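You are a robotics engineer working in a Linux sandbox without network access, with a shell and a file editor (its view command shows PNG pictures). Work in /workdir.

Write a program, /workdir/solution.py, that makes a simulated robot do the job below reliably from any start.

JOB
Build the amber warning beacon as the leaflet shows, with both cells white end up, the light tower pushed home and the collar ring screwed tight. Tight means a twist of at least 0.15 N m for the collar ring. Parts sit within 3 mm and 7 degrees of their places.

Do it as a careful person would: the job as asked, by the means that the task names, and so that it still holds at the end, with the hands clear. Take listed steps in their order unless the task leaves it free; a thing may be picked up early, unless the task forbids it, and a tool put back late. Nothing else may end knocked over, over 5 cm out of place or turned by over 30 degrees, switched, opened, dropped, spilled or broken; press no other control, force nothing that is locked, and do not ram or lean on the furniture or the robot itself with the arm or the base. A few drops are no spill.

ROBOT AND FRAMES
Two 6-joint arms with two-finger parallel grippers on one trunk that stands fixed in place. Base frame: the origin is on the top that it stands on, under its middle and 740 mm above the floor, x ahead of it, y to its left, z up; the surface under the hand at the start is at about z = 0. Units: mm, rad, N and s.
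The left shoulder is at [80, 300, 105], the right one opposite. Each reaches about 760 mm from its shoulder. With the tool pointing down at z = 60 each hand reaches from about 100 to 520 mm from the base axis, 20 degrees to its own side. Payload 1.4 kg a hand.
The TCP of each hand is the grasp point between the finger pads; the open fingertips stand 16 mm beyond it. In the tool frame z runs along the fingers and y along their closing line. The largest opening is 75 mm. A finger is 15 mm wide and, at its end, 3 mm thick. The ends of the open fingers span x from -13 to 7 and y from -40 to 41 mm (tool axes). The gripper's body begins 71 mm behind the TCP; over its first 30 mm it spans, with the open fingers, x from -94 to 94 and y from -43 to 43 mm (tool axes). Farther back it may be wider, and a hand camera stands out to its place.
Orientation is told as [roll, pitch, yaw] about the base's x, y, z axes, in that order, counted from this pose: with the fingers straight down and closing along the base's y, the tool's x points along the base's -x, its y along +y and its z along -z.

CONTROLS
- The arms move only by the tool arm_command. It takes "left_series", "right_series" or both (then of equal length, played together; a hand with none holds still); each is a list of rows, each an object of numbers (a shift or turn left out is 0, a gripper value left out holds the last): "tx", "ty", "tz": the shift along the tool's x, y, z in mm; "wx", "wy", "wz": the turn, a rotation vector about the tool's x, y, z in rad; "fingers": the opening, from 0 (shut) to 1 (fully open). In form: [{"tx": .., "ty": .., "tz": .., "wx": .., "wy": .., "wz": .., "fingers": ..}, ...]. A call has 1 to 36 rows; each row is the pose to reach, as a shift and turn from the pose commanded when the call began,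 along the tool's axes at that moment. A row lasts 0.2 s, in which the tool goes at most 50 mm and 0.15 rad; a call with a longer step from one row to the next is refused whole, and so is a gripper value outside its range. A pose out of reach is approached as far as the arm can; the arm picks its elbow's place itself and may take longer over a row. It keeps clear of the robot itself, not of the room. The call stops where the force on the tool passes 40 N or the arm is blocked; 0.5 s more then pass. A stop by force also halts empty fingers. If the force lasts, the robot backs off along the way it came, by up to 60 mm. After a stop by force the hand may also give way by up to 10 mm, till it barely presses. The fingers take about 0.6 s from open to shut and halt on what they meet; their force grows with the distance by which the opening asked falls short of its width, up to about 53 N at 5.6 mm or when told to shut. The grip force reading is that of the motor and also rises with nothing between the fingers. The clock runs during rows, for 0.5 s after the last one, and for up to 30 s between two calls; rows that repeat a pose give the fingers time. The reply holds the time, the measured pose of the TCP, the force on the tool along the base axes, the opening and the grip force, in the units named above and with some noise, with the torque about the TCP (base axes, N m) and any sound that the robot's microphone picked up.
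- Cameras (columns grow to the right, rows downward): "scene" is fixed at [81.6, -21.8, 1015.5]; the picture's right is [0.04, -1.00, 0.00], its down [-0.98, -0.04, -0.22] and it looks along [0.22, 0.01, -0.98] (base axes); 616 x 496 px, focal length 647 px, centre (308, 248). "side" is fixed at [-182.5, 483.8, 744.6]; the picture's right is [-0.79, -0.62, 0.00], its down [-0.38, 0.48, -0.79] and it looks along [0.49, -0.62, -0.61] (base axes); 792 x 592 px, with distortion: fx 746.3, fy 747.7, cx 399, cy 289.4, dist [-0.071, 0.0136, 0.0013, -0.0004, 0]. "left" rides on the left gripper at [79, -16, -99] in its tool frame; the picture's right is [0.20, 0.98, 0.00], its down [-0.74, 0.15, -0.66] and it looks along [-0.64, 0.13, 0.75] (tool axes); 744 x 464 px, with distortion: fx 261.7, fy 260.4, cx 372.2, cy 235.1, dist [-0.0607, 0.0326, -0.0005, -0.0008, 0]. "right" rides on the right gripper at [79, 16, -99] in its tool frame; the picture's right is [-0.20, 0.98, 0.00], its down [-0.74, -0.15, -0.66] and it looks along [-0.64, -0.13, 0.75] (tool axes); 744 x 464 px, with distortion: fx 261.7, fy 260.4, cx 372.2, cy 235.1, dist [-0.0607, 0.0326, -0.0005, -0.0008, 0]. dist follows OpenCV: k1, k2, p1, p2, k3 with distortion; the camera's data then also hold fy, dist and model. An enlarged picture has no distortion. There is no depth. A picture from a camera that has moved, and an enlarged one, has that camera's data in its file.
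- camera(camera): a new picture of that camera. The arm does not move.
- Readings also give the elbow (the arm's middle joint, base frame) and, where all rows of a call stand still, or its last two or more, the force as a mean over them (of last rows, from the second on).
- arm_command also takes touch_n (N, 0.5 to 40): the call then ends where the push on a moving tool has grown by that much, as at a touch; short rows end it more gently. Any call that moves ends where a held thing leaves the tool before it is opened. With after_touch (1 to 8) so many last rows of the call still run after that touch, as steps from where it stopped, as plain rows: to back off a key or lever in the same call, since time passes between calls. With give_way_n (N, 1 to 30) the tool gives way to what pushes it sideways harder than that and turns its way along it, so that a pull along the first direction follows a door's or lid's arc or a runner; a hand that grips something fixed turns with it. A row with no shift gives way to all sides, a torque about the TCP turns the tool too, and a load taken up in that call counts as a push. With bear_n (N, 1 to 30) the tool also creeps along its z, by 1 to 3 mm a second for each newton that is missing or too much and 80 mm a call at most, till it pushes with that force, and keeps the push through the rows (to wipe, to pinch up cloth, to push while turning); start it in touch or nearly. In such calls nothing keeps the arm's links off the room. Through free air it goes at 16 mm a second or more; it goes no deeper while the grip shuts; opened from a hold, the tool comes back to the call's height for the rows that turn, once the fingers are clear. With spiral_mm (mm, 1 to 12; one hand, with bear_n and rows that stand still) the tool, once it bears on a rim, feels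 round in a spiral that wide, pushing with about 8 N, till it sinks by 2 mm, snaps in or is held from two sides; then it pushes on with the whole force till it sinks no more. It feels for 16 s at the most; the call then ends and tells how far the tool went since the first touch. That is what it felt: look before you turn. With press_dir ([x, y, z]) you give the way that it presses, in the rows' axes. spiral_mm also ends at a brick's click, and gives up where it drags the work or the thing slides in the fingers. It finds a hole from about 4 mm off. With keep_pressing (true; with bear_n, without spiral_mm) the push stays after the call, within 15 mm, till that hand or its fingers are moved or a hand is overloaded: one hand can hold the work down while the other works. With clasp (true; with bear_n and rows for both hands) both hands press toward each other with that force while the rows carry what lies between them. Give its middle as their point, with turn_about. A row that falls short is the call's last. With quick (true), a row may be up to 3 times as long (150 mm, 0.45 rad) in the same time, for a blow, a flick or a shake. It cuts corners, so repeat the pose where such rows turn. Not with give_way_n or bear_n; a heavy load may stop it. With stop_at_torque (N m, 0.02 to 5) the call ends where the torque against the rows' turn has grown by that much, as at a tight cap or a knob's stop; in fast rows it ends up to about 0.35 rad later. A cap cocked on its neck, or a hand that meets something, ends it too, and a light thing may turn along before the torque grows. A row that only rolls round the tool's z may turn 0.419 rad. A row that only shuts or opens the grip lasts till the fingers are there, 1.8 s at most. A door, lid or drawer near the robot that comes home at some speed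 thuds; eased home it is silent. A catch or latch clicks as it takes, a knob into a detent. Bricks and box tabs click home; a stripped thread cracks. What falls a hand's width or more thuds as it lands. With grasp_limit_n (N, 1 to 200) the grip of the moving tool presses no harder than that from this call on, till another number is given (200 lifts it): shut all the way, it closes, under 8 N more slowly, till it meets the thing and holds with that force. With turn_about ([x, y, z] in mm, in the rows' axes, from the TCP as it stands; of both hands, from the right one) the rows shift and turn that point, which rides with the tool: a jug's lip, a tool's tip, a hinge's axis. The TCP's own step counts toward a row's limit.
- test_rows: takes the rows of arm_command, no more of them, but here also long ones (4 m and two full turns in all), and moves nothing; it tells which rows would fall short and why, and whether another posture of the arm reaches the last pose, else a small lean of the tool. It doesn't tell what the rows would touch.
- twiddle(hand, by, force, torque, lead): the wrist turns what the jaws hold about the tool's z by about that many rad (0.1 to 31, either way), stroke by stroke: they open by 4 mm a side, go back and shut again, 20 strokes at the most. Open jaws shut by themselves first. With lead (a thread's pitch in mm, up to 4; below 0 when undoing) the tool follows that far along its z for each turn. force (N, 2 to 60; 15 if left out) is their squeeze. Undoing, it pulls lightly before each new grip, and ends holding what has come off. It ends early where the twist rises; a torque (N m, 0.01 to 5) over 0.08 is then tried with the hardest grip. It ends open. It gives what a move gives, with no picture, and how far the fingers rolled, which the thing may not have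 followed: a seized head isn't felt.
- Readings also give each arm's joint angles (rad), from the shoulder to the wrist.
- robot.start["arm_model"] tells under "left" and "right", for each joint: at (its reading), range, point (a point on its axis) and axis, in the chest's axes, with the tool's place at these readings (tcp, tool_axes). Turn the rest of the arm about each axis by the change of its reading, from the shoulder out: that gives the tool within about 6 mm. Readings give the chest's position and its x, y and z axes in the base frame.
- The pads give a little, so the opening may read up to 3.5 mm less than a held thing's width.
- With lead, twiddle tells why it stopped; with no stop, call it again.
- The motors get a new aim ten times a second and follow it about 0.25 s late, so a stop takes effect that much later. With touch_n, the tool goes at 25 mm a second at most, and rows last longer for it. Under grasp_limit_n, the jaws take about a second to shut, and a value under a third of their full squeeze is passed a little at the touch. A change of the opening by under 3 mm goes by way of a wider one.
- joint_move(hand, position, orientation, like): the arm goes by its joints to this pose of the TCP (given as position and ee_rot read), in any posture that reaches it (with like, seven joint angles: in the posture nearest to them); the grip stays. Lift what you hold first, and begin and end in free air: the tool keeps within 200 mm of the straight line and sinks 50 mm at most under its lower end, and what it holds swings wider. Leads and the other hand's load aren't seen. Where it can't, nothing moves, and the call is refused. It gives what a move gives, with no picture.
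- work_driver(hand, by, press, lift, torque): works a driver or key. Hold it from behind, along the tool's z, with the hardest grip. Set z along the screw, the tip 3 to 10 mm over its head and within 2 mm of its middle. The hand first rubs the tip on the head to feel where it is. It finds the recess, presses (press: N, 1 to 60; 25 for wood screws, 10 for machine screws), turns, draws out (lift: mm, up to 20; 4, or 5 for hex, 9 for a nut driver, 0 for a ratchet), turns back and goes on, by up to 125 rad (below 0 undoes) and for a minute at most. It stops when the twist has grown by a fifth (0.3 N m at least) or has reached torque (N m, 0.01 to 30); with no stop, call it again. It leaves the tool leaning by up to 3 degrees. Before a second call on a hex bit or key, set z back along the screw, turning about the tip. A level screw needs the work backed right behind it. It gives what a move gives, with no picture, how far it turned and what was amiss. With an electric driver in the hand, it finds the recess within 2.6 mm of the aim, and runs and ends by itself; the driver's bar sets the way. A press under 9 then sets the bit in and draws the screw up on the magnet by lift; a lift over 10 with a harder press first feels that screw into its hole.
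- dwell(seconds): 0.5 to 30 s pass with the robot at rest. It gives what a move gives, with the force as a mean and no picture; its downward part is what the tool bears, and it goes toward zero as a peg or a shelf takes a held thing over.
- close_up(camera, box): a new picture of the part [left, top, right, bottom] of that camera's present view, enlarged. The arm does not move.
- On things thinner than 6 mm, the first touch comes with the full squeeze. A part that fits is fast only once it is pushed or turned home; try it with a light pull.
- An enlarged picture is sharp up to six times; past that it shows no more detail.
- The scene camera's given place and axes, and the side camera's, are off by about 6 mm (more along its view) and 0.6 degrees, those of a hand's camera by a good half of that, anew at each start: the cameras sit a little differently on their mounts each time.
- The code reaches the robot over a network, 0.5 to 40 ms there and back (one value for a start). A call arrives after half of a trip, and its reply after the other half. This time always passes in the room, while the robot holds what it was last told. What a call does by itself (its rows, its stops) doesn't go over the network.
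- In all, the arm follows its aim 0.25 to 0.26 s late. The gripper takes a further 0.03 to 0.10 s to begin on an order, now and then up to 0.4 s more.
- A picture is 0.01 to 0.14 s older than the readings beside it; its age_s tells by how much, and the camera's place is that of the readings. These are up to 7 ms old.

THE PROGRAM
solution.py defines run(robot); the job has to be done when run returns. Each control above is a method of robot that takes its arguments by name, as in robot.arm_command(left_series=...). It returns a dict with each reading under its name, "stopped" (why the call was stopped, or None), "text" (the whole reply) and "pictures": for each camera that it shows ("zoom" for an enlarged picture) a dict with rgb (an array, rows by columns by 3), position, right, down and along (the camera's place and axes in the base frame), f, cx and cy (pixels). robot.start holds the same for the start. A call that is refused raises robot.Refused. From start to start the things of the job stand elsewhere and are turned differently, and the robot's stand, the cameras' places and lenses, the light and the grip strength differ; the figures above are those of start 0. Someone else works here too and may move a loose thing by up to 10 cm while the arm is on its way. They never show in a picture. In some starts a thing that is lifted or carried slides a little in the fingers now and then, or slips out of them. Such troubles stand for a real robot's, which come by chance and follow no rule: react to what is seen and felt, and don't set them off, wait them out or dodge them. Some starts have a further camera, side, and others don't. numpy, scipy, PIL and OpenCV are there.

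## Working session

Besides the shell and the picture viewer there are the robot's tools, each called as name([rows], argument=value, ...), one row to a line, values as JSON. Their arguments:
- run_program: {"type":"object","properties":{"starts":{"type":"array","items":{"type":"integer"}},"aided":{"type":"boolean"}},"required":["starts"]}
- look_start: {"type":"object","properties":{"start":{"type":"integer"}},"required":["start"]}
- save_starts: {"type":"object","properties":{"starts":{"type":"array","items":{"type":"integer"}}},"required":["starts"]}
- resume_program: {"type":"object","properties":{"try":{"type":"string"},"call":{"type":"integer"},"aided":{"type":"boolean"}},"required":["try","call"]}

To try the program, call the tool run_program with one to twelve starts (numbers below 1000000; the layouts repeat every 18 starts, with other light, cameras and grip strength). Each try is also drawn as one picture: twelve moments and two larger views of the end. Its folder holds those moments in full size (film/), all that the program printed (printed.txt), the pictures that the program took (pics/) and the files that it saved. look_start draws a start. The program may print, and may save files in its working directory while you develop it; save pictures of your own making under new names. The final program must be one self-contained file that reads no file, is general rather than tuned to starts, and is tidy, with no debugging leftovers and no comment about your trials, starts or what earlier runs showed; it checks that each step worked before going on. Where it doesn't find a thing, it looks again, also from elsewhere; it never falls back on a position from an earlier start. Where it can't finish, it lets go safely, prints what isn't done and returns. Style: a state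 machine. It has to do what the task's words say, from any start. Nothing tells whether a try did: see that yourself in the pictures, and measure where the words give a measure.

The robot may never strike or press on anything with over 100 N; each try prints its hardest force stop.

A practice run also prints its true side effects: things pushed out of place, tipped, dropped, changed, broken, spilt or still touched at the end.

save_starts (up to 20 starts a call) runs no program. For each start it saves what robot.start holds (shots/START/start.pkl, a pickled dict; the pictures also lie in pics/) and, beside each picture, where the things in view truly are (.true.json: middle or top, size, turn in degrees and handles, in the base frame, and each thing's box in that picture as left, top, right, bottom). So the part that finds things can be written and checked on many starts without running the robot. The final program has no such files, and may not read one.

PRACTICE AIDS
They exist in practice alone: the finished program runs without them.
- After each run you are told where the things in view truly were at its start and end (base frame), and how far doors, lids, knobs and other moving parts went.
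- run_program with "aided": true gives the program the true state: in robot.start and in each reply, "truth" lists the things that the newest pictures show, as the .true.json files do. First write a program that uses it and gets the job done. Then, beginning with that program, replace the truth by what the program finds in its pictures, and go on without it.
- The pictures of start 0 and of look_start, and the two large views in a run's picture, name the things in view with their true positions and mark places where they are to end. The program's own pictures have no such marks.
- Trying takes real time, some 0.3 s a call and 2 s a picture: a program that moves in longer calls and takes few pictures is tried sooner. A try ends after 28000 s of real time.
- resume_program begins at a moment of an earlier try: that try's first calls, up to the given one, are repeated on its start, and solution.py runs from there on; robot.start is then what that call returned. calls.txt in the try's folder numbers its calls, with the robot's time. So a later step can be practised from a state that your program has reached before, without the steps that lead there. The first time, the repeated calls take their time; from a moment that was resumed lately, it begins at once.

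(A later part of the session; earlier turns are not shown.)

```bash
cd /workdir && sl(){ awk -F'[][ ]' -v A=$2 -v B=$3 '$2>=A && $2<=B' runs/065_start$1/log.txt | cut -c1-150; }; sl 216 215 247 | grep -v "arm r"; ls runs/065_start216/my | awk -F_ '$1>=220' | tr '\n' ' '
```

```text
[215 360s] look base q 0.53 n 137 moved [-0.25  0.39 -0.14] [-0.4  0.2  0.3] sd [1.5 1.5 1.5] -> [ 324.6 -180.1   -0.1] yaw -5.5 tilt 0.5
[215 360s] look cell q 0.69 n 38 moved [ 0.32 -0.24  0.15] [-0.1 -1.1  0. ] sd [1.6 2.  2.5] -> [ 335.7 -181.4   55.8] yaw 144.6 tilt 1.3
[215 360s]   off cell away 0.59 side -1.40 h 17.32 [-0.2 -0.2  0.1]
[217 361s] look base q 0.56 n 145 moved [-0.35  0.4  -0.19] [-0.3  0.2  0.2] sd [1.5 1.5 1.4] -> [ 324.5 -180.    -0.1] yaw -5.5 tilt 0.5
[217 361s] look cell q 0.71 n 40 moved [ 0.32 -0.18  0.09] [-0.3 -1.   0. ] sd [1.6 2.  2.5] -> [ 335.4 -181.3   56.2] yaw 144.6 tilt 1.4
[217 361s]   off cell away 0.48 side -1.24 h 17.73 [-0.2 -0.2  0.1]
[219 362s] look base q 0.49 n 127 moved [-0.14  0.18  0.07] [-0.3  0.2  0.3] sd [1.5 1.5 1.4] -> [ 324.7 -180.2    0.1] yaw -5.4 tilt 0.5
[219 362s] look cell q 0.56 n 30 moved [-2.72 -2.78 -0.59] [ 1.8 -1.5 -0. ] sd [1.6 2.  2.5] -> [ 330.4 -183.7   54.2] yaw 144.3 tilt 1.7
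[219 362s] look cell q 0.59 n 30 moved [1.83 1.54 0.45] [-0.7 -0.6 -0. ] sd [4. 4. 4.] -> [ 332.2 -182.1   54.7] yaw 144.3 tilt 1.8
[219 362s]   off cell away -0.73 side 0.60 h 16.13 [-0.1  0.3 -0.3]
[221 364s] look base q 0.50 n 132 moved [ 0.29 -0.75  0.04] [-0.2  0.2  0.5] sd [1.4 1.4 1.4] -> [ 325.1 -181.1    0.1] yaw -5.2 tilt 0.4
[221 364s] look cell q 0.38 n 26 moved [-2.51 -3.3  -0.47] [ 2.3 -2.3 -0. ] sd [1.6 2.  2.5] -> [ 330.3 -183.7   55.5] yaw 144.8 tilt 2.6
[221 364s] look cell q 0.35 n 20 moved [1.1  0.99 0.63] [ 2.4 -3.5 -0. ] sd [4. 4. 4.] -> [ 331.4 -182.7   56.1] yaw 144.8 tilt 6.8
[222 364s] look base q 0.58 n 155 moved [ 0.45 -0.7   0.26] [0.  0.3 1.4] sd [5.2 5.2 1.7] -> [ 325.3 -181.1    0.3] yaw -4.2 tilt 0.4
[222 364s] look cell q 0.36 n 13 moved [-1.71  5.9   0.42] [-1.5  1.   0. ] sd [5.2 5.4 2.7] -> [ 331.  -174.4   56.3] yaw 144.8 tilt 2.4
[222 364s] look cell q 0.57 n 17 moved [0.78 2.04 1.3 ] [ 1.9 11.  -0.2] sd [4. 4. 4.] -> [ 331.8 -172.4   57.6] yaw 144.8 tilt 12.6
[222 364s]   off cell away 0.03 side 3.08 h 16.80 [-2.  -0.4 -0.8]
[224 367s] look base q 0.55 n 138 moved [-0.2   0.46 -0.38] [-0.3  0.2  0.1] sd [1.4 1.4 1.4] -> [ 324.6 -180.    -0.3] yaw -5.5 tilt 0.5
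[224 367s] look cell q 0.60 n 34 moved [ 0.21 -1.39  0.42] [ 2.1 -1.1 -0. ] sd [1.5 2.1 2.5] -> [ 334.  -182.3   56.1] yaw 145.9 tilt 2.1
[224 367s] look cell q 0.60 n 35 moved [0.32 0.21 0.07] [-0.3 -0.6 -0. ] sd [4. 4. 4.] -> [ 334.3 -182.    56.2] yaw 145.9 tilt 2.1
[224 367s]   off cell away -0.70 side -0.77 h 17.95 [2.1 0.6 1.2]
[226 369s] look base q 0.56 n 146 moved [-0.33  0.48  0.05] [-0.2  0.1  0.1] sd [1.4 1.4 1.4] -> [ 324.5 -180.     0.1] yaw -5.5 tilt 0.4
[226 369s] look cell q 0.67 n 38 moved [0.48 0.05 0.12] [ 0.1 -1.1 -0. ] sd [1.6 2.  2.5] -> [ 335.3 -180.8   58.3] yaw 144.7 tilt 1.1
[226 369s]   off cell away 0.58 side -0.95 h 19.64 [ 0.4 -0.2  0.2]
[228 370s] look base q 0.58 n 150 moved [-0.24  0.47  0.23] [-0.1 -0.1  0.3] sd [1.4 1.4 1.4] -> [ 324.6 -180.     0.3] yaw -5.3 tilt 0.2
[228 370s] look cell q 0.65 n 35 moved [-0.02 -0.37  0.07] [ 0.3 -1.2  0. ] sd [1.6 2.  2.5] -> [ 334.6 -180.4   57.8] yaw 144.6 tilt 1.2
[228 370s] look cell q 0.72 n 39 moved [1.02 0.7  0.15] [-1.3 -0.3 -0. ] sd [4. 4. 4.] -> [ 335.6 -179.7   58. ] yaw 144.5 tilt 2.1
[228 370s]   off cell away 1.01 side -0.15 h 19.03 [-0.2 -0.1 -0.1]
[230 372s] look base q 0.53 n 135 moved [ 0.42 -1.14 -0.06] [-0.2  0.1  0.1] sd [1.4 1.4 1.4] -> [ 325.2 -181.5   -0. ] yaw -5.4 tilt 0.4
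[230 372s] look cell q 0.42 n 29 moved [-2.46 -2.75 -0.49] [ 2.5 -2.2  0. ] sd [1.6 2.  2.5] -> [ 331.4 -183.6   55.8] yaw 144.4 tilt 3.0
[230 372s] look cell q 0.54 n 30 moved [1.28 1.2  0.34] [ 0.1 -1.2 -0. ] sd [4. 4. 4.] -> [ 332.6 -182.4   56.2] yaw 144.4 tilt 4.0
[231 372s] look base q 0.59 n 157 moved [ 1.13 -0.6   0.56] [0.1 0.1 1.7] sd [5.2 5.2 1.7] -> [ 325.9 -181.     0.6] yaw -3.9 tilt 0.2
[231 372s] look cell q 0.33 n 16 moved [ 0.07 -0.11 -0.07] [ 0.3 -0.4  0. ] sd [5.2 5.4 2.7] -> [ 333.9 -180.9   56.3] yaw 144.4 tilt 0.3
[231 372s] look cell q 0.35 n 17 moved [ 0.03 -0.13  0.01] [-0.3 -0.4 -0. ] sd [4. 4. 4.] -> [ 333.9 -181.    56.3] yaw 144.4 tilt 0.8
[231 372s] !! SETBACK fit the cell is not where it was expected | must_see:1967 < target:2111 < target:2727 < align:2117
[231 372s] == RECOVER cell
[232 376s] STATE 232 fit
[232 376s] == FIT cell
[232 376s] INSERT right cell 10
[233 377s] ALIGN right cell 26 1.5
[234 377s] look base q 0.66 n 184 moved [0.14 0.39 0.4 ] [-0.1 -0.2  0.1] sd [1.4 1.4 1.4] -> [ 325.  -180.1    0.5] yaw -5.4 tilt 0.3
[234 377s] look cell q 0.69 n 35 moved [-0.12 -0.46 -0.09] [ 0.  -1.1 -0. ] sd [2.  1.6 2.5] -> [ 333.4 -182.5   65.4] yaw 129.7 tilt 1.0
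[234 377s]   off cell away -1.11 side -0.81 h 26.43 [0.  0.3 0.1]
[235 379s] ENTER right cell 18 14.799999999999997
[235 379s] ALIGN right cell 18 0.45 
[236 379s] look base q 0.61 n 157 moved [-0.33  0.35  0.16] [-0.1  0.   0.4] sd [1.4 1.4 1.4] -> [ 324.5 -180.1    0.2] yaw -5.1 tilt 0.3
[236 379s] look cell q 0.51 n 24 moved [-3.94 -2.93 -0.91] [ 0.3 -0.1 -0. ] sd [2.  1.6 2.5] -> [ 330.1 -184.1   57.7] yaw 129.9 tilt 0.3
[236 379s] look cell q 0.49 n 23 moved [1.14 0.62 0.43] [ 1.  -2.6  0. ] sd [4. 4. 4.] -> [ 331.2 -183.5   58.2] yaw 129.9 tilt 3.1
[236 379s]   off cell away -0.02 side -0.59 h 19.71 [ 0.3 -0.4  0. ]
[238 381s] look base q 0.58 n 145 moved [0.17 0.04 0.17] [-0.3  0.1  0.3] sd [1.4 1.4 1.4] -> [ 325.  -180.3    0.2] yaw -5.2 tilt 0.5
[238 381s] look cell q 0.43 n 25 moved [-5.41  0.46 -0.15] [ 2.  -2.9  0. ] sd [2.  1.6 2.5] -> [ 327.8 -180.1   55.5] yaw 129.4 tilt 3.2
[238 381s] look cell q 0.49 n 27 moved [0.82 0.24 0.11] [-0.3 -2.3 -0.1] sd [4. 4. 4.] -> [ 328.7 -179.9   55.6] yaw 129.4 tilt 5.3
[239 381s] look base q 0.66 n 165 moved [ 0.36 -0.85  0.17] [-0.6  0.2  0.6] sd [5.2 5.2 1.7] -> [ 325.2 -181.2    0.2] yaw -4.9 tilt 0.8
[239 381s] look cell q 0.47 n 17 moved [-0.24 -0.53  0.15] [ 0.  -0.8  0. ] sd [5.4 5.3 2.7] -> [ 333.  -181.1   55.7] yaw 129.4 tilt 0.8
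[239 381s] look cell q 0.50 n 17 moved [-0.2  -0.43 -0.06] [-0.9 -0.7 -0. ] sd [4. 4. 4.] -> [ 332.8 -181.6   55.7] yaw 129.4 tilt 2.0
[239 381s]   off cell away -0.59 side 1.51 h 17.09 [-0.  -0.1 -0.7]
[241 384s] look base q 0.57 n 146 moved [0.06 0.55 0.14] [-0.  -0.   0.4] sd [1.4 1.4 1.4] -> [ 324.9 -179.8    0.2] yaw -5.1 tilt 0.2
[241 384s] look cell q 0.41 n 23 moved [-4.79  1.76 -0.42] [ 1.3 -2.4  0. ] sd [2.  1.6 2.5] -> [ 330.2 -177.9   55.9] yaw 130.1 tilt 2.2
[241 384s] look cell q 0.42 n 25 moved [-0.45 -0.52  0.01] [-0.  -1.6 -0. ] sd [4. 4. 4.] -> [ 329.8 -178.4   55.9] yaw 130.1 tilt 3.8
[242 384s] look base q 0.63 n 157 moved [0.52 0.33 0.16] [-0.2  0.1  0.9] sd [5.2 5.2 1.7] -> [ 325.3 -180.     0.2] yaw -4.6 tilt 0.4
[242 384s] look cell q 0.52 n 17 moved [ 0.06 -0.44  0.01] [ 0.2 -0.7  0. ] sd [5.4 5.3 2.7] -> [ 335.1 -180.2   56.3] yaw 130.1 tilt 0.5
[242 384s] look cell q 0.52 n 17 moved [-0.12 -0.34 -0.03] [-0.7 -0.7 -0. ] sd [4. 4. 4.] -> [ 335.  -180.5   56.3] yaw 130.1 tilt 1.5
[242 384s]   off cell away 0.76 side 0.47 h 17.62 [-0.1  0.1 -0.3]
[244 387s] look base q 0.57 n 146 moved [ 0.13 -0.72 -0.04] [-0.2  0.1  0.2] sd [1.4 1.4 1.4] -> [ 324.9 -181.1    0. ] yaw -5.2 tilt 0.4
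[244 387s] look cell q 0.53 n 18 moved [-0.15 -0.42 -0.  ] [ 0.5 -0.6  0. ] sd [2.  1.6 2.5] -> [ 335.  -180.9   56.5] yaw 130.2 tilt 0.3
[244 387s] look cell q 0.50 n 17 moved [-0.18 -0.4  -0.04] [-0.7 -0.8 -0. ] sd [4. 4. 4.] -> [ 334.9 -181.4   56.5] yaw 130.2 tilt 1.2
[244 387s]   off cell away 1.42 side 0.44 h 18.05 [0.  0.1 0.4]
[246 388s] look base q 0.59 n 152 moved [ 0.54 -1.17  0.15] [-0.1  0.   0.3] sd [1.4 1.4 1.4] -> [ 325.3 -181.5    0.2] yaw -5.2 tilt 0.3
[246 388s] look cell q 0.41 n 21 moved [-0.97 -1.19 -0.13] [ 0.6 -1.8  0. ] sd [2.  1.6 2.5] -> [ 334.5 -183.5   57.5] yaw 129.8 tilt 1.7
[246 388s] look cell q 0.50 n 21 moved [8.51 5.05 1.48] [-13.8  14.4  -0.1] sd [4. 4. 4.] -> [ 343.  -178.5   59. ] yaw 129.8 tilt 18.5
[247 388s] look base q 0.62 n 157 moved [ 0.67 -0.77  0.48] [-0.3  0.3  0.9] sd [5.2 5.2 1.7] -> [ 325.5 -181.2    0.5] yaw -4.5 tilt 0.6
[247 388s] look cell q 0.38 n 25 moved [-8.9  -6.47 -1.87] [ 1.2 -1.9  0. ] sd [5.4 5.3 2.7] -> [ 326.5 -188.8   55.7] yaw 129.8 tilt 2.0
[247 388s] look cell q 0.37 n 26 moved [0.4  0.18 0.26] [ 0.8 -1.9 -0. ] sd [4. 4. 4.] -> [ 326.9 -188.6   56. ] yaw 129.8 tilt 4.1
[247 388s] !! SETBACK fit the cell is not where it was expected | must_see:1967 < target:2111 < target:2727 < align:2117
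[247 388s] == RECOVER cell
221_base_cell.jpg 222_base_cell.jpg 224_base_cell.jpg 226_base_cell.jpg 228_base_cell.jpg 230_base_cell.jpg 231_base_cell.jpg 234_base_cell.jpg 236_base_cell.jpg 238_base_cell.jpg 239_base_cell.jpg 241_base_cell.jpg 242_base_cell.jpg 244_base_cell.jpg 246_base_cell.jpg 247_base_cell.jpg 250_cell.jpg 257_cell.jpg 259_cell.jpg 263_cell.jpg 270_cell.jpg 273_cell.jpg 279_cell.jpg 281_cell.jpg 285_cell.jpg 287_base_cell.jpg 289_base_cell.jpg 291_base_cell.jpg 293_base_cell.jpg 295_base_cell.jpg 297_base_cell.jpg 299_base_cell.jpg 300_base_cell.jpg 303_base_cell.jpg 305_base_cell.jpg 307_base_cell.jpg 309_base_cell.jpg 310_base_cell.jpg 313_cell.jpg 320_cell.jpg 322_cell.jpg 325_cell.jpg 328_cell.jpg 332_cell.jpg 334_base_cell.jpg 336_base_cell.jpg 338_base_cell.jpg 340_base_cell.jpg 342_base_cell.jpg 344_base_cell.jpg 346_base_cell.jpg 348_base_cell.jpg 350_base_cell.jpg 352_base_cell.jpg 354_base_cell.jpg 356_base_cell.jpg 358_base_cell.jpg 359_base_cell.jpg 362_cell.jpg 
```

```bash
cd /workdir && wc -l src/*.py
```

```text
    29 src/00_head.py
    78 src/05_geom.py
   172 src/10_shapes.py
   103 src/12_parts.py
   171 src/20_vision.py
   354 src/30_arm.py
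    83 src/35_calib.py
   217 src/40_world.py
   242 src/45_survey.py
   372 src/50_plan.py
   497 src/60_skills.py
   293 src/70_job.py
  2611 total
```

```bash
cd /workdir && cat src/60_skills.py
```

```text
# ---------------------------------------------------------------- looking, taking and putting

MIN_QUALITY, RECOGNISED, GOOD = 0.45, 0.55, 0.66
PINCH, FEEL = 0.95, 2.5
GIVE, SNAP_FORCES, LEVEL_FORCES = 0.23, (3, 6, 8, 10, 12, 14, 17, 20), (2, 3)
GRIP_DOUBT = np.array([0.5, 0.3, 0.5, 0.015, 0.03, 0.015])
SLIP_DOUBT = np.array([2.5, 0.6, 2.5, 0.03, 0.12, 0.03])
SEAT_DOUBT = np.array([1.0, 1.0, 2.0, 0.04, 0.04, 0.04])
ASKEW = np.array([4.0, 4.0, 4.0, 0.14, 0.14, 0.14])
LEANING = np.array([6.0, 6.0, 7.0, 0.3, 0.3, 0.2])


def turned_doubt(spread, pose):
    """The covariance, in base axes, of deviations that are given along the axes of a pose."""
    axes = np.kron(np.eye(2), pose[:3, :3])
    return (axes * spread ** 2) @ axes.T


def find_askew(view, shape, result, spread):
    """Tries whether a thing that fits poorly has tilted; gives the better fit. One that reaches into the table is
    too far from the eye, and is drawn nearer."""
    if result.quality >= GOOD:
        return result
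    tilted = find(view, shape, result.pose, np.diag(spread ** 2))
    sunk, sight = apply(tilted.pose, shape.cloud)[:, 2].min(), tilted.pose[:3, 3] - view.eye
    if sunk < -3:
        tilted = find(view, shape, shifted(tilted.pose, -sunk * sight / sight[2]), np.diag(ASKEW ** 2))
    return tilted if tilted.quality > max(result.quality + 0.15, RECOGNISED) and tilted.count > result.count else result


def find_turn(view, shape, result):
    """Tries every turn of a thing that is round but for its small features; gives the best fit."""
    spread, yaws = [1, 1, 1, 0.01, 0.01, 0.1], np.arange(0, shape.period, 15 * DEG)
    poses = [fit(view, shape, result.pose @ upright(0 * UP, yaw), spread).pose for yaw in yaws]
    return max([result] + [fit(view, shape, pose, spread, 1.0) for pose in poses], key=lambda result: result.quality)


def end_for_end(pose):
    middle = apply(pose, UP * TOWER_HEIGHT / 2)
    return upright(middle, np.pi) @ shifted(pose, -middle)


def blades_seen(view, pose):
    """The tower's ends differ only by its blades. Tells how well a view bears them out: from -1, where they are
    missing, over 0, where they would be hidden, to 1."""
    points = apply(pose, BLADE_POINTS)
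    shown = ~view.hidden(points, [(SHAPES["tower"], pose)] + view.screens)
    yellow = view.read(view.logs, view.project(points)[None])[0] @ CUES["yellow"]
    return float((np.clip(4 * yellow - 1.6, -1, 1) * shown).mean())


def over(pose, height, part):
    """The pose of the tool at which the part that it holds is so high over a pose."""
    return shifted(pose, UP * height) @ inverse(part.local)


class Hands:
    """The skills that the job is made of."""

    def __init__(self, link):
        self.link = link
        self.arms = [Arm(link, "right"), Arm(link, "left")]
        self.world, self.calibration = World(self.arms), Calibration(self.arms)
        self.planner, self.base = Planner(self.world), self.world.base
        self.grip, self.width, self.pinched = None, None, PINCH_WIDTH - 0.7

    def look(self, arm, *parts, astray=0.0):
        """Measures parts in one enlarged picture; `astray` allows for their having moved by so many mm.
        Gives their poses as they are seen from the hand, and None for a part that is not seen."""
        extra = np.diag((astray * np.array([1, 1, 0.2, 0.002, 0.002, 0.03]) / 3) ** 2)
        doubts = {part: self.doubt(arm, part) + extra for part in parts}
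        pad = 2 + 3 * np.sqrt(max(max(doubt[0, 0], doubt[1, 1]) for doubt in doubts.values()))
        view, tool = arm.snap(np.vstack([part.points for part in parts]), pad), arm.pose
        fingers, results = arm.fingers, {}
        for part, doubt in doubts.items():
            view.screens = [fingers] + [(other.shape, other.pose) for other in self.world.around(part, part.middle)
                                        if other.margin < 5 and not (part.rough and other.parent is part)]
            expected = results[part.parent].pose @ part.local if part.parent in results else part.pose
            if part.parent is self.base and self.base not in results:
                doubt = doubt + self.doubt(arm, self.base)
            result = self.recognise(view, part, doubt) if part.rough else find(view, part.shape, expected, doubt)
            if part.kind == "tower" and not part.parent:
                if blades_seen(view, end_for_end(result.pose)) > blades_seen(view, result.pose) + 0.6:
                    continue
            if part.parent or part.disturbed:
                level, result = result, find_askew(view, part.shape, result, LEANING if part.rough else ASKEW)
                if result is not level and not part.parent:
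                    part.rest(result.pose, ASKEW)
            if result.quality >= (RECOGNISED if part.rough else MIN_QUALITY):
                results[part] = result
        seen = {part: inverse(tool) @ result.pose for part, result in results.items()}
        for part, result in results.items():
            result.pose = arm.pose @ seen[part]
            if part is arm.held:
                seen[part] = self.update_grip(arm, result)
            elif part.mark is not None:
                shift = (result.pose - part.pose)[:2, 3]
                if shift @ np.linalg.solve((doubts[part] - extra)[:2, :2], shift) > 9:
                    part.rest(levelled(part.mark.guess, result.pose), NUDGED)
                self.calibration.add(arm, part.mark, result)
                part.margin = 0.0
        return [arm.pose @ seen[part] if part in seen else None for part in parts]

    def recognise(self, view, part, doubt):
        """Finds out how a part rests that only the fixed cameras have seen."""
        place = part.middle
        poses = [posed(part.shape, posture, place, yaw_of(part.pose @ inverse(posture))) for posture in part.postures]
        results = [find(view, self.world.figure(part), pose, doubt) for pose in poses]
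        merits = [result.quality - 0.03 * rank for rank, result in enumerate(results)]
        if part.kind == "tower":
            results += [fit(view, part.shape, end_for_end(result.pose), doubt, 1.0) for result in results]
            merits = [result.quality * (1 + 0.3 * blades_seen(view, result.pose)) - 0.03 * (rank % 2)
                      for rank, result in enumerate(results)]
        result = results[np.argmax(merits)]
        pose = min(poses, key=lambda pose: norm((pose - result.pose)[2] * [30, 30, 30, 1]))
        if part is self.base:
            result = find_turn(view, self.world.figure(part), result)
        pose = levelled(pose, result.pose)
        part.rest(shifted(pose, place - middle_of(part.shape, pose)), part.mark.spread)
        return result

    def doubt(self, arm, part):
        if part.mark is not None:
            return self.calibration.doubt(arm, part.mark)
        return turned_doubt(SLIP_DOUBT, arm.pose) if part is arm.held else np.diag(SEAT_DOUBT ** 2)

    def update_grip(self, arm, result):
        """Weighs a sighting of the held part against how it was taken. A part that has slid is taken as seen."""
        tool = arm.pose
        prior, noise = turned_doubt(GRIP_DOUBT, tool), fit_noise(result, arm.camera[:3, 3])
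        change = twist_to(tool @ self.grip, result.pose)
        weighed = np.linalg.solve(prior + noise, change)
        if change @ weighed > 20:
            self.grip = arm.held.local = inverse(tool) @ result.pose
        else:
            arm.held.local = inverse(tool) @ nudged(tool @ self.grip, prior @ weighed)
        return arm.held.local

    def must_see(self, arm, *parts, besides=()):
        """Gives the poses of parts, after a wider search if need be. Parts `besides` them may be hidden."""
        for astray in (0, 15):
            poses = self.look(arm, *besides, *parts, astray=astray)[len(besides):]
            missing = [part for part, pose in zip(parts, poses) if pose is None]
            if not missing:
                return poses
        raise Missing(missing[0])

    def visit(self, arm, viewpoint):
        self.world.travel(arm, viewpoint, FULL_OPENING)
        if len(arm.mount_fixes) < 4:
            arm.find_fingers()

    def inspect(self, *parts):
        """Looks at parts from close by, from one side after another; gives their poses as they are seen."""
        missing = parts[0]
        for arm in sorted(self.arms, key=lambda arm: not arm.calibrated):
            viewpoints = list(itertools.islice(self.planner.viewpoints(arm, parts[0]), 0, 9, 4))
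            for number, viewpoint in enumerate(viewpoints):
                self.visit(arm, viewpoint)
                poses = self.look(arm, *parts, astray=8 * number)
                missing = next((part for part, pose in zip(parts, poses) if pose is None), None)
                if missing is None:
                    if not arm.calibrated:
                        self.calibrate(arm, parts[0])
                    return poses
            if viewpoints:
                break
        raise Missing(missing)

    def calibrate(self, arm, part):
        """Looks at a part from several sides."""
        for yaw in (-0.9, 0.9, 0.0):
            viewpoint = next(self.planner.viewpoints(arm, part, [yaw]), None)
            if viewpoint is not None:
                self.visit(arm, viewpoint)
                self.must_see(arm, part)
        if not arm.mount_fixes:
            raise Setback(f"the {arm.side} hand's camera does not make out the fingers")
        arm.calibrated = True

    def surround(self, arm, part, grasp):
        """Brings the open fingers down round a part, look by look; gives its pose."""
        planned = part.pose
        self.world.travel(arm, shifted(planned @ grasp.approach, UP * grasp.rise), grasp.opening)
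        arm.open_to(grasp.opening)
        pose, = self.must_see(arm, part)
        if norm(twist_to(planned, part.pose)[:5] * [0.6, 0.6, 1, 30, 30]) > 6:
            raise Setback(f"the {part.kind} does not lie as was thought")
        if norm(twist_to(arm.pose, shifted(pose @ grasp.approach, UP * grasp.rise))[:3]) > 1.5:
            arm.glide(shifted(pose @ grasp.approach, UP * grasp.rise), tolerance=2.0)
        arm.glide(shifted(pose @ grasp.approach, UP * 4))
        pose, = self.must_see(arm, part)
        arm.glide(pose @ grasp.approach, step=3, tolerance=0.8)
        pose, = self.must_see(arm, part)
        if norm(twist_to(arm.pose, pose @ grasp.approach)[:3]) > 3:
            raise Setback(f"the fingers are not round the {part.kind}")
        return pose if part.mark is None else nudged(pose, 0.5 * twist_to(pose, part.pose))

    def pick(self, arm, part, grasp):
        pose = self.surround(arm, part, grasp)
        if part.kind == "seal":
            arm.push(arm.pose, FEEL, arm.pose[:3, 3], rows=2)
        self.close(arm, grasp.span, HANDLING[part.kind].force)
        if not max(grasp.width - 5, 0.2 * grasp.width) < arm.opening < grasp.width + 2.5:
            arm.open_to(grasp.opening)
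            raise Missing(part)
        part.ride(arm, pose @ grasp.approach @ inverse(grasp.local))
        part.local[:3, 3] -= [0, apply(part.local, grasp.local[:3, 3])[1], 0]
        arm.held, self.grip, self.width = part, part.local, arm.opening
        arm.rise(grasp.rise, step=8)
        self.must_see(arm, part)

    def unseat(self, arm, part, grasp, spot):
        """Lifts the seal ring off its boss and lets it down over a spot close by. A pinch does not hold it for long,
        so this is done without a pause."""
        pose = self.surround(arm, part, grasp)
        self.pinch(arm)
        part.disturbed = True
        start, shift = arm.pose, (spot - part.pose)[:3, 3]
        for step, pace in ((UP * PINCH_LIFT, 45), (shift * [1, 1, 0] + UP * PINCH_LIFT, 25), (shift, 12)):
            arm.glide(shifted(start, step), pace)
        self.release(arm, 12)
        part.rest(upright(spot[:3, 3] - UP * (PINCH_DEPTH + 2.7)), ROUGH)
        self.withdraw(arm)
        if all(self.look(arm, part)[0] is None for _ in range(2)):
            part.rest(pose, ROUGH)
            raise Setback(f"the {part.kind} has not come off its boss")

    def close(self, arm, width, force):
        """Closes the fingers on something this wide."""
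        arm.stay(2, width + 4.5)
        arm.stay(1, 0, grasp_limit_n=force)

    def pinch(self, arm):
        """Closes the fingers anew until they barely press; the seal ring squashes and slides out of a firmer grip."""
        for attempt in range(24):
            arm.stay(2, PINCH_WIDTH + 4.5)
            forces = []
            for fingers in (self.pinched, None, None):
                arm.stay(1, fingers)
                forces.append(arm.grip_force)
            force = np.mean(forces[1:])
            if PINCH - 0.55 < force < PINCH + 0.55 + 0.03 * attempt and forces[0] < force + 1:
                return
            wider = np.clip((force - PINCH) / 11, -0.1, 0.3)
            self.pinched = np.clip(self.pinched + wider, PINCH_WIDTH - 2.2, PINCH_WIDTH + 0.8)

    def holds(self, arm):
        """Whether the part that was taken is still between the fingers."""
        return arm.opening > max(self.width - 4, self.width / 2)

    def release(self, arm, spare):
        """Opens the fingers by so much; the grip is let off before its limit is lifted."""
        opening, arm.held = min(arm.opening + spare, FULL_OPENING), None
        arm.stay(2, opening)
        arm.stay(1, opening, grasp_limit_n=NO_LIMIT)
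        arm.open_to(opening)

    def withdraw(self, arm):
        """Draws the hand, with what it holds, straight up until it is above everything that is close to it."""
        load = arm.held and (arm.held.shape, arm.held.local)
        hand = self.world.hand(arm, arm.joints, arm.opening, load)
        near = [part for part in self.world.parts if not carried_by(part, [arm]) and not part.lost
                and norm(part.middle[:2] - arm.pose[:2, 3]) < 50]
        height = max([part.points[:, 2].max() for part in near], default=20) + 12 - lowest(hand)
        if height > 0:
            arm.rise(height)

    def put_down(self, arm, spot):
        """Lets the held part go at a pose. One that has fallen before may tip or roll, and is measured anew."""
        part = arm.held
        self.world.travel(arm, over(spot, HOVER, part))
        self.look(arm, part)
        arm.glide(over(spot, 4, part))
        arm.glide(over(spot, -0.5, part), step=2, adapt=False)
        self.release(arm, min(HANDLING[part.kind].spare, 12))
        part.rest(spot, ROUGH if part.disturbed else NUDGED * [2, 2, 1, 1, 1, 2])
        self.withdraw(arm)
        if not part.rough:
            self.must_see(arm, part)

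    def target(self, arm, part):
        """Looks at the held part and at what it goes on, and gives its seat as seen from the hand. The board is of
        no help when it is seen edge on."""
        if part.kind == "tower" and unit(arm.camera[:3, 3] - part.pose[:3, 3])[2] > 0.4:
            board = self.world.part("board")
            pose, _ = self.must_see(arm, board, part, besides=[self.base])
            turn = np.pi * round((yaw_of(part.seat) - yaw_of(board.local)) / np.pi)
            return upright(apply(pose, UP * SOCKET_TOP), yaw_of(pose) + turn)
        return self.must_see(arm, self.base, part)[0] @ part.seat

    def align(self, arm, part, height, tolerance, bias=0.0):
        """Corrects, look by look, until the held part is right over its seat, shifted by `bias`; gives that place."""
        lever = {"board": 14, "tower": 4}.get(part.kind, 0)
        for _ in range(10):
            target = shifted(self.target(arm, part), bias)
            twist = twist_to(part.pose, shifted(target, UP * height))
            if norm(twist[:2]) + lever * abs(twist[5]) < tolerance and abs(twist[2]) < 1.8 and norm(twist[3:5]) < 0.035:
                return target
            if self.planner.strain(arm, over(target, height, part), arm.opening, 0.2, skip=[part]) == np.inf:
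                raise Setback(f"the {part.kind} cannot be brought over its seat as it is held")
            arm.glide(over(target, height, part), step=5)
            tolerance *= 1.12
        raise Setback(f"the {part.kind} cannot be lined up with its seat")

    def insert(self, arm, part, release):
        """Lowers the held part, step by step and under the eye of the hand's camera, to `release` mm over its seat."""
        stops = HANDLING[part.kind].stops
        self.world.travel(arm, over(self.base.pose @ part.seat, stops[0], part))
        for stop, below in zip(stops, [*stops[1:], 0]):
            rim = next((rim for rim in HANDLING[part.kind].rims if below < rim < stop), None)
            if rim:
                target = self.enter(arm, part, stop, rim)
            else:
                target = self.align(arm, part, stop, 1.5 if stop == stops[0] else 0.9 if below else 0.45)
            if below:
                arm.glide(over(target, below, part), step=5)
        if (part.pose - target)[2, 3] > release + 0.5:
            arm.glide(over(target, release, part), step=2, adapt=False)
        self.unsettle()

    def enter(self, arm, part, stop, rim):
        """Lowers the held part from a stop past a rim, and gives its seat; the tower is pushed home. If it catches on
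        the rim, its height is known, which tells how far the camera has misjudged it along the line of sight."""
        bias = 0 * UP
        for feel in (0, 0.8, -0.8, 1.6, -1.6, 0):
            target = self.align(arm, part, stop, 0.45, bias)
            arm.glide(over(target, rim - 5.3, part), step=1.5, adapt=False)
            if part.kind == "tower" and self.press_home(arm, part.pose):
                return target
            seat = self.target(arm, part)
            height, sight = (part.pose - seat)[2, 3], unit(part.pose[:3, 3] - arm.camera[:3, 3])
            if height < rim - 2:
                return target
            most = 1 / max(norm(sight[:2]), 0.28)
            bias = np.clip((height - rim) / sight[2], -most, most) * sight + feel * unit(sight * [1, 1, 0])
            arm.rise(stop + 1 + bias[2] - height, step=3)
        raise Setback(f"the {part.kind} does not go in")

    def unsettle(self):
        """The base has been touched, and may stand a little differently now."""
        self.base.rest(levelled(self.base.mark.guess, self.base.pose), NUDGED)
        self.base.margin = 0.0

    def press_home(self, arm, pose, forces=SNAP_FORCES):
        """Pushes straight down on the thing at this pose, harder and harder; tells whether it was heard to snap in."""
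        start, point, self.link.sounds = arm.pose, pose[:3, 3], []

        def level():
            return frame([*start[:2, 3], arm.pose[2, 3] - 0.5], start[:3, :3])

        for force in forces:
            arm.push(level(), force, point)
            if self.link.sounds:
                arm.push(level(), force + 4, point)
                break
        arm.push(shifted(level(), UP * (0.5 + GIVE * force)), 0, point)
        return self.link.snapped

    def press_on(self, arm, part, forces):
        """Pushes a part down with the fingertips on its top."""
        yaws, top = self.planner.stroke(arm), self.world.top(part)
        self.world.travel(arm, self.planner.astride(yaws[len(yaws) // 2], top + 14), 3)
        for height in (6, 0.5):
            axis = upright(self.must_see(arm, self.base, part)[1][:3, 3] * [1, 1, 0])
            arm.glide(self.planner.astride(yaws[len(yaws) // 2], top + height, axis), step=3)
        self.press_home(arm, shifted(axis, UP * top), forces)
        self.unsettle()
        self.withdraw(arm)

    def set_on_thread(self, arm, part):
        """Lets the held collar sink until it rests on the thread."""
        start = arm.pose
        for _ in range(3):
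            arm.push(frame([*start[:2, 3], arm.pose[2, 3] - 1.5], start[:3, :3]), 2, part.pose[:3, 3], rows=2)
        arm.push(frame([*start[:2, 3], arm.pose[2, 3] + 0.5], start[:3, :3]), 0, part.pose[:3, 3], rows=1)

    def straddle(self, arm, yaw, tips, opening):
        """Brings the open fingers down on both sides of the beacon; gives the base's pose as seen from there."""
        outward, tool = self.planner.outward(arm), arm.pose
        height, now = tool[2, 3] - FINGERTIP, outward + wrapped(yaw_of(tool @ frame(rotation=TOOL_DOWN)) - outward)
        if norm(twist_to(tool, self.planner.astride(now, height))[[0, 1, 3, 4]] * [1, 1, 50, 50]) < 6:
            arm.open_to(opening)
            yaws = np.linspace(now, yaw, int(abs(yaw - now) / (7.5 * DEG)) + 2)[1:]
            path = [arm.joints_for(self.planner.astride(between, height)) for between in yaws]
            if any(q is None for q in path) or arm.play(path):
                raise Setback(f"the {arm.side} hand could not turn about the beacon")
        else:
            self.withdraw(arm)
            self.world.travel(arm, self.planner.astride(yaw, self.world.top(self.base) + 8), opening)
            arm.open_to(opening)
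        for tolerance in (None, 0.8) if arm.pose[2, 3] - FINGERTIP > tips + 10 else (0.8,):
            pose = upright(self.must_see(arm, self.base)[0][:3, 3])
            arm.glide(self.planner.astride(yaw, tips + (0 if tolerance else 8), pose), step=8, tolerance=tolerance)
        return pose

    def centre_seal(self, arm):
        """Closes the fingers lightly on the thread, twice and crosswise, which pushes the seal ring to the middle."""
        yaws = self.planner.stroke(arm)
        for index in (max(len(yaws) // 2 - 7, 0), min(len(yaws) // 2 + 8, len(yaws) - 1)):
            self.straddle(arm, yaws[index], 41, 70)
            arm.stay(1, 0, grasp_limit_n=8)
            self.release(arm, 20)
            self.unsettle()
        arm.rise(34)


# ---------------------------------------------------------------- screwing the collar

FREE_PRESS, HARD_PRESS = 8.0, 21.0
SNUG, JAMMED, TIGHT, AMPLE = 0.09, 0.2, 0.24, 0.34
COLLAR_HOME = 35.0


class Screwing:
    """Turns the collar stroke by stroke. The hand presses down so that the mat holds the base, and the twist is
    told by how far the soft wrist trails its aim, less what it trails while the collar runs free."""

    def __init__(self, hands, arm):
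        self.hands, self.arm, self.planner = hands, arm, hands.planner
        self.collar, self.base = hands.world.part("collar"), hands.base
        self.free_lags, self.turned, self.axis = [], 0.0, None

    def height(self):
        """Measures the collar; gives the height of its foot on the base."""
        base, collar = self.hands.must_see(self.arm, self.base, self.collar)
        self.collar.local = self.collar.seat = frame(UP * (inverse(base) @ collar)[2, 3])
        return self.collar.local[2, 3]

    def take(self, yaw):
        self.axis = self.hands.straddle(self.arm, yaw, self.collar.local[2, 3] + HANDLING["collar"].tips, 71)
        self.hands.close(self.arm, HANDLING["collar"].width, NO_LIMIT)
        if abs(self.arm.opening - HANDLING["collar"].width) > 4:
            self.leave()
            raise Setback("the fingers did not close on the collar")

    def leave(self):
        """Takes the press and the twist off, and lets go."""
        arm = self.arm
        yaw, tips = yaw_of(arm.pose @ frame(rotation=TOOL_DOWN)), arm.pose[2, 3] - FINGERTIP - self.axis[2, 3]
        q = arm.joints_for(self.planner.astride(yaw, tips + 1, self.axis))
        arm.play([arm.joints if q is None else q] * 2, adapt=False)
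        self.hands.release(arm, 13.5)
        self.hands.unsettle()

    def turn(self, yaws, press):
        """Turns through these yaws; gives the twist in N m by which the wrist then trails, clockwise."""
        arm, tips = self.arm, self.arm.pose[2, 3] - FINGERTIP - self.axis[2, 3] - 0.3
        path = [arm.joints_for(self.planner.astride(yaw, tips, self.axis)) for yaw in yaws]
        aims = [arm.straining(q, press, self.axis[:3, 3]) for q in path if q is not None]
        if len(aims) < len(path) or arm.play(aims, adapt=False):
            self.leave()
            raise Setback("the hand was stopped while it turned the collar")
        return STIFFNESS[5] * (arm.solve(arm.command, strict=False)[5] - arm.joints[5])

    def twist(self, lag):
        return lag - (np.median(self.free_lags) if len(self.free_lags) > 3 else 0.15)

    def run_down(self):
        """One stroke; tells whether the collar has begun to bind."""
        yaws, binds = self.planner.stroke(self.arm), False
        self.take(yaws[0])
        for piece in np.array_split(yaws[1:], round(len(yaws) / 6)):
            lag = self.turn(piece, FREE_PRESS if self.turned > np.pi else FREE_PRESS / 2)
            self.turned += len(piece) * 6 * DEG
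            binds = self.twist(lag) > (SNUG if self.collar.local[2, 3] < COLLAR_HOME + 1.8 else JAMMED)
            if binds:
                break
            self.free_lags.append(lag)
        self.leave()
        return binds

    def back_off(self):
        """Undoes the collar until it has dropped back to the start of the thread."""
        while self.turned > -np.pi / 2:
            yaws = self.planner.stroke(self.arm)[::-1]
            self.take(yaws[0])
            for piece in np.array_split(yaws[1:], 3):
                self.turn(piece, FREE_PRESS)
            self.leave()
            self.turned -= abs(yaws[-1] - yaws[0])
        self.turned = 0.0

    def tighten(self):
        """Turns on in small steps under a hard press; gives the twist that the collar has taken."""
        yaws, twists = self.planner.stroke(self.arm), [0.0]
        start = yaws[max(len(yaws) // 2 - 5, 0)]
        self.take(start)
        for press in np.linspace(0, HARD_PRESS, 4)[1:]:
            self.turn([start] * 2, press)
        for yaw in np.arange(start, max(start - 64 * DEG, yaws[-1]), -4 * DEG)[1:]:
            twists.append(self.twist(self.turn([yaw] * 2, HARD_PRESS)))
            if min(twists[-2:]) > AMPLE or sum(twist > TIGHT for twist in twists) > 4:
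                break
        self.turn([yaw_of(self.arm.pose @ frame(rotation=TOOL_DOWN))] * 2, HARD_PRESS / 2)
        self.leave()
        return float(np.mean(twists[-2:]))
```

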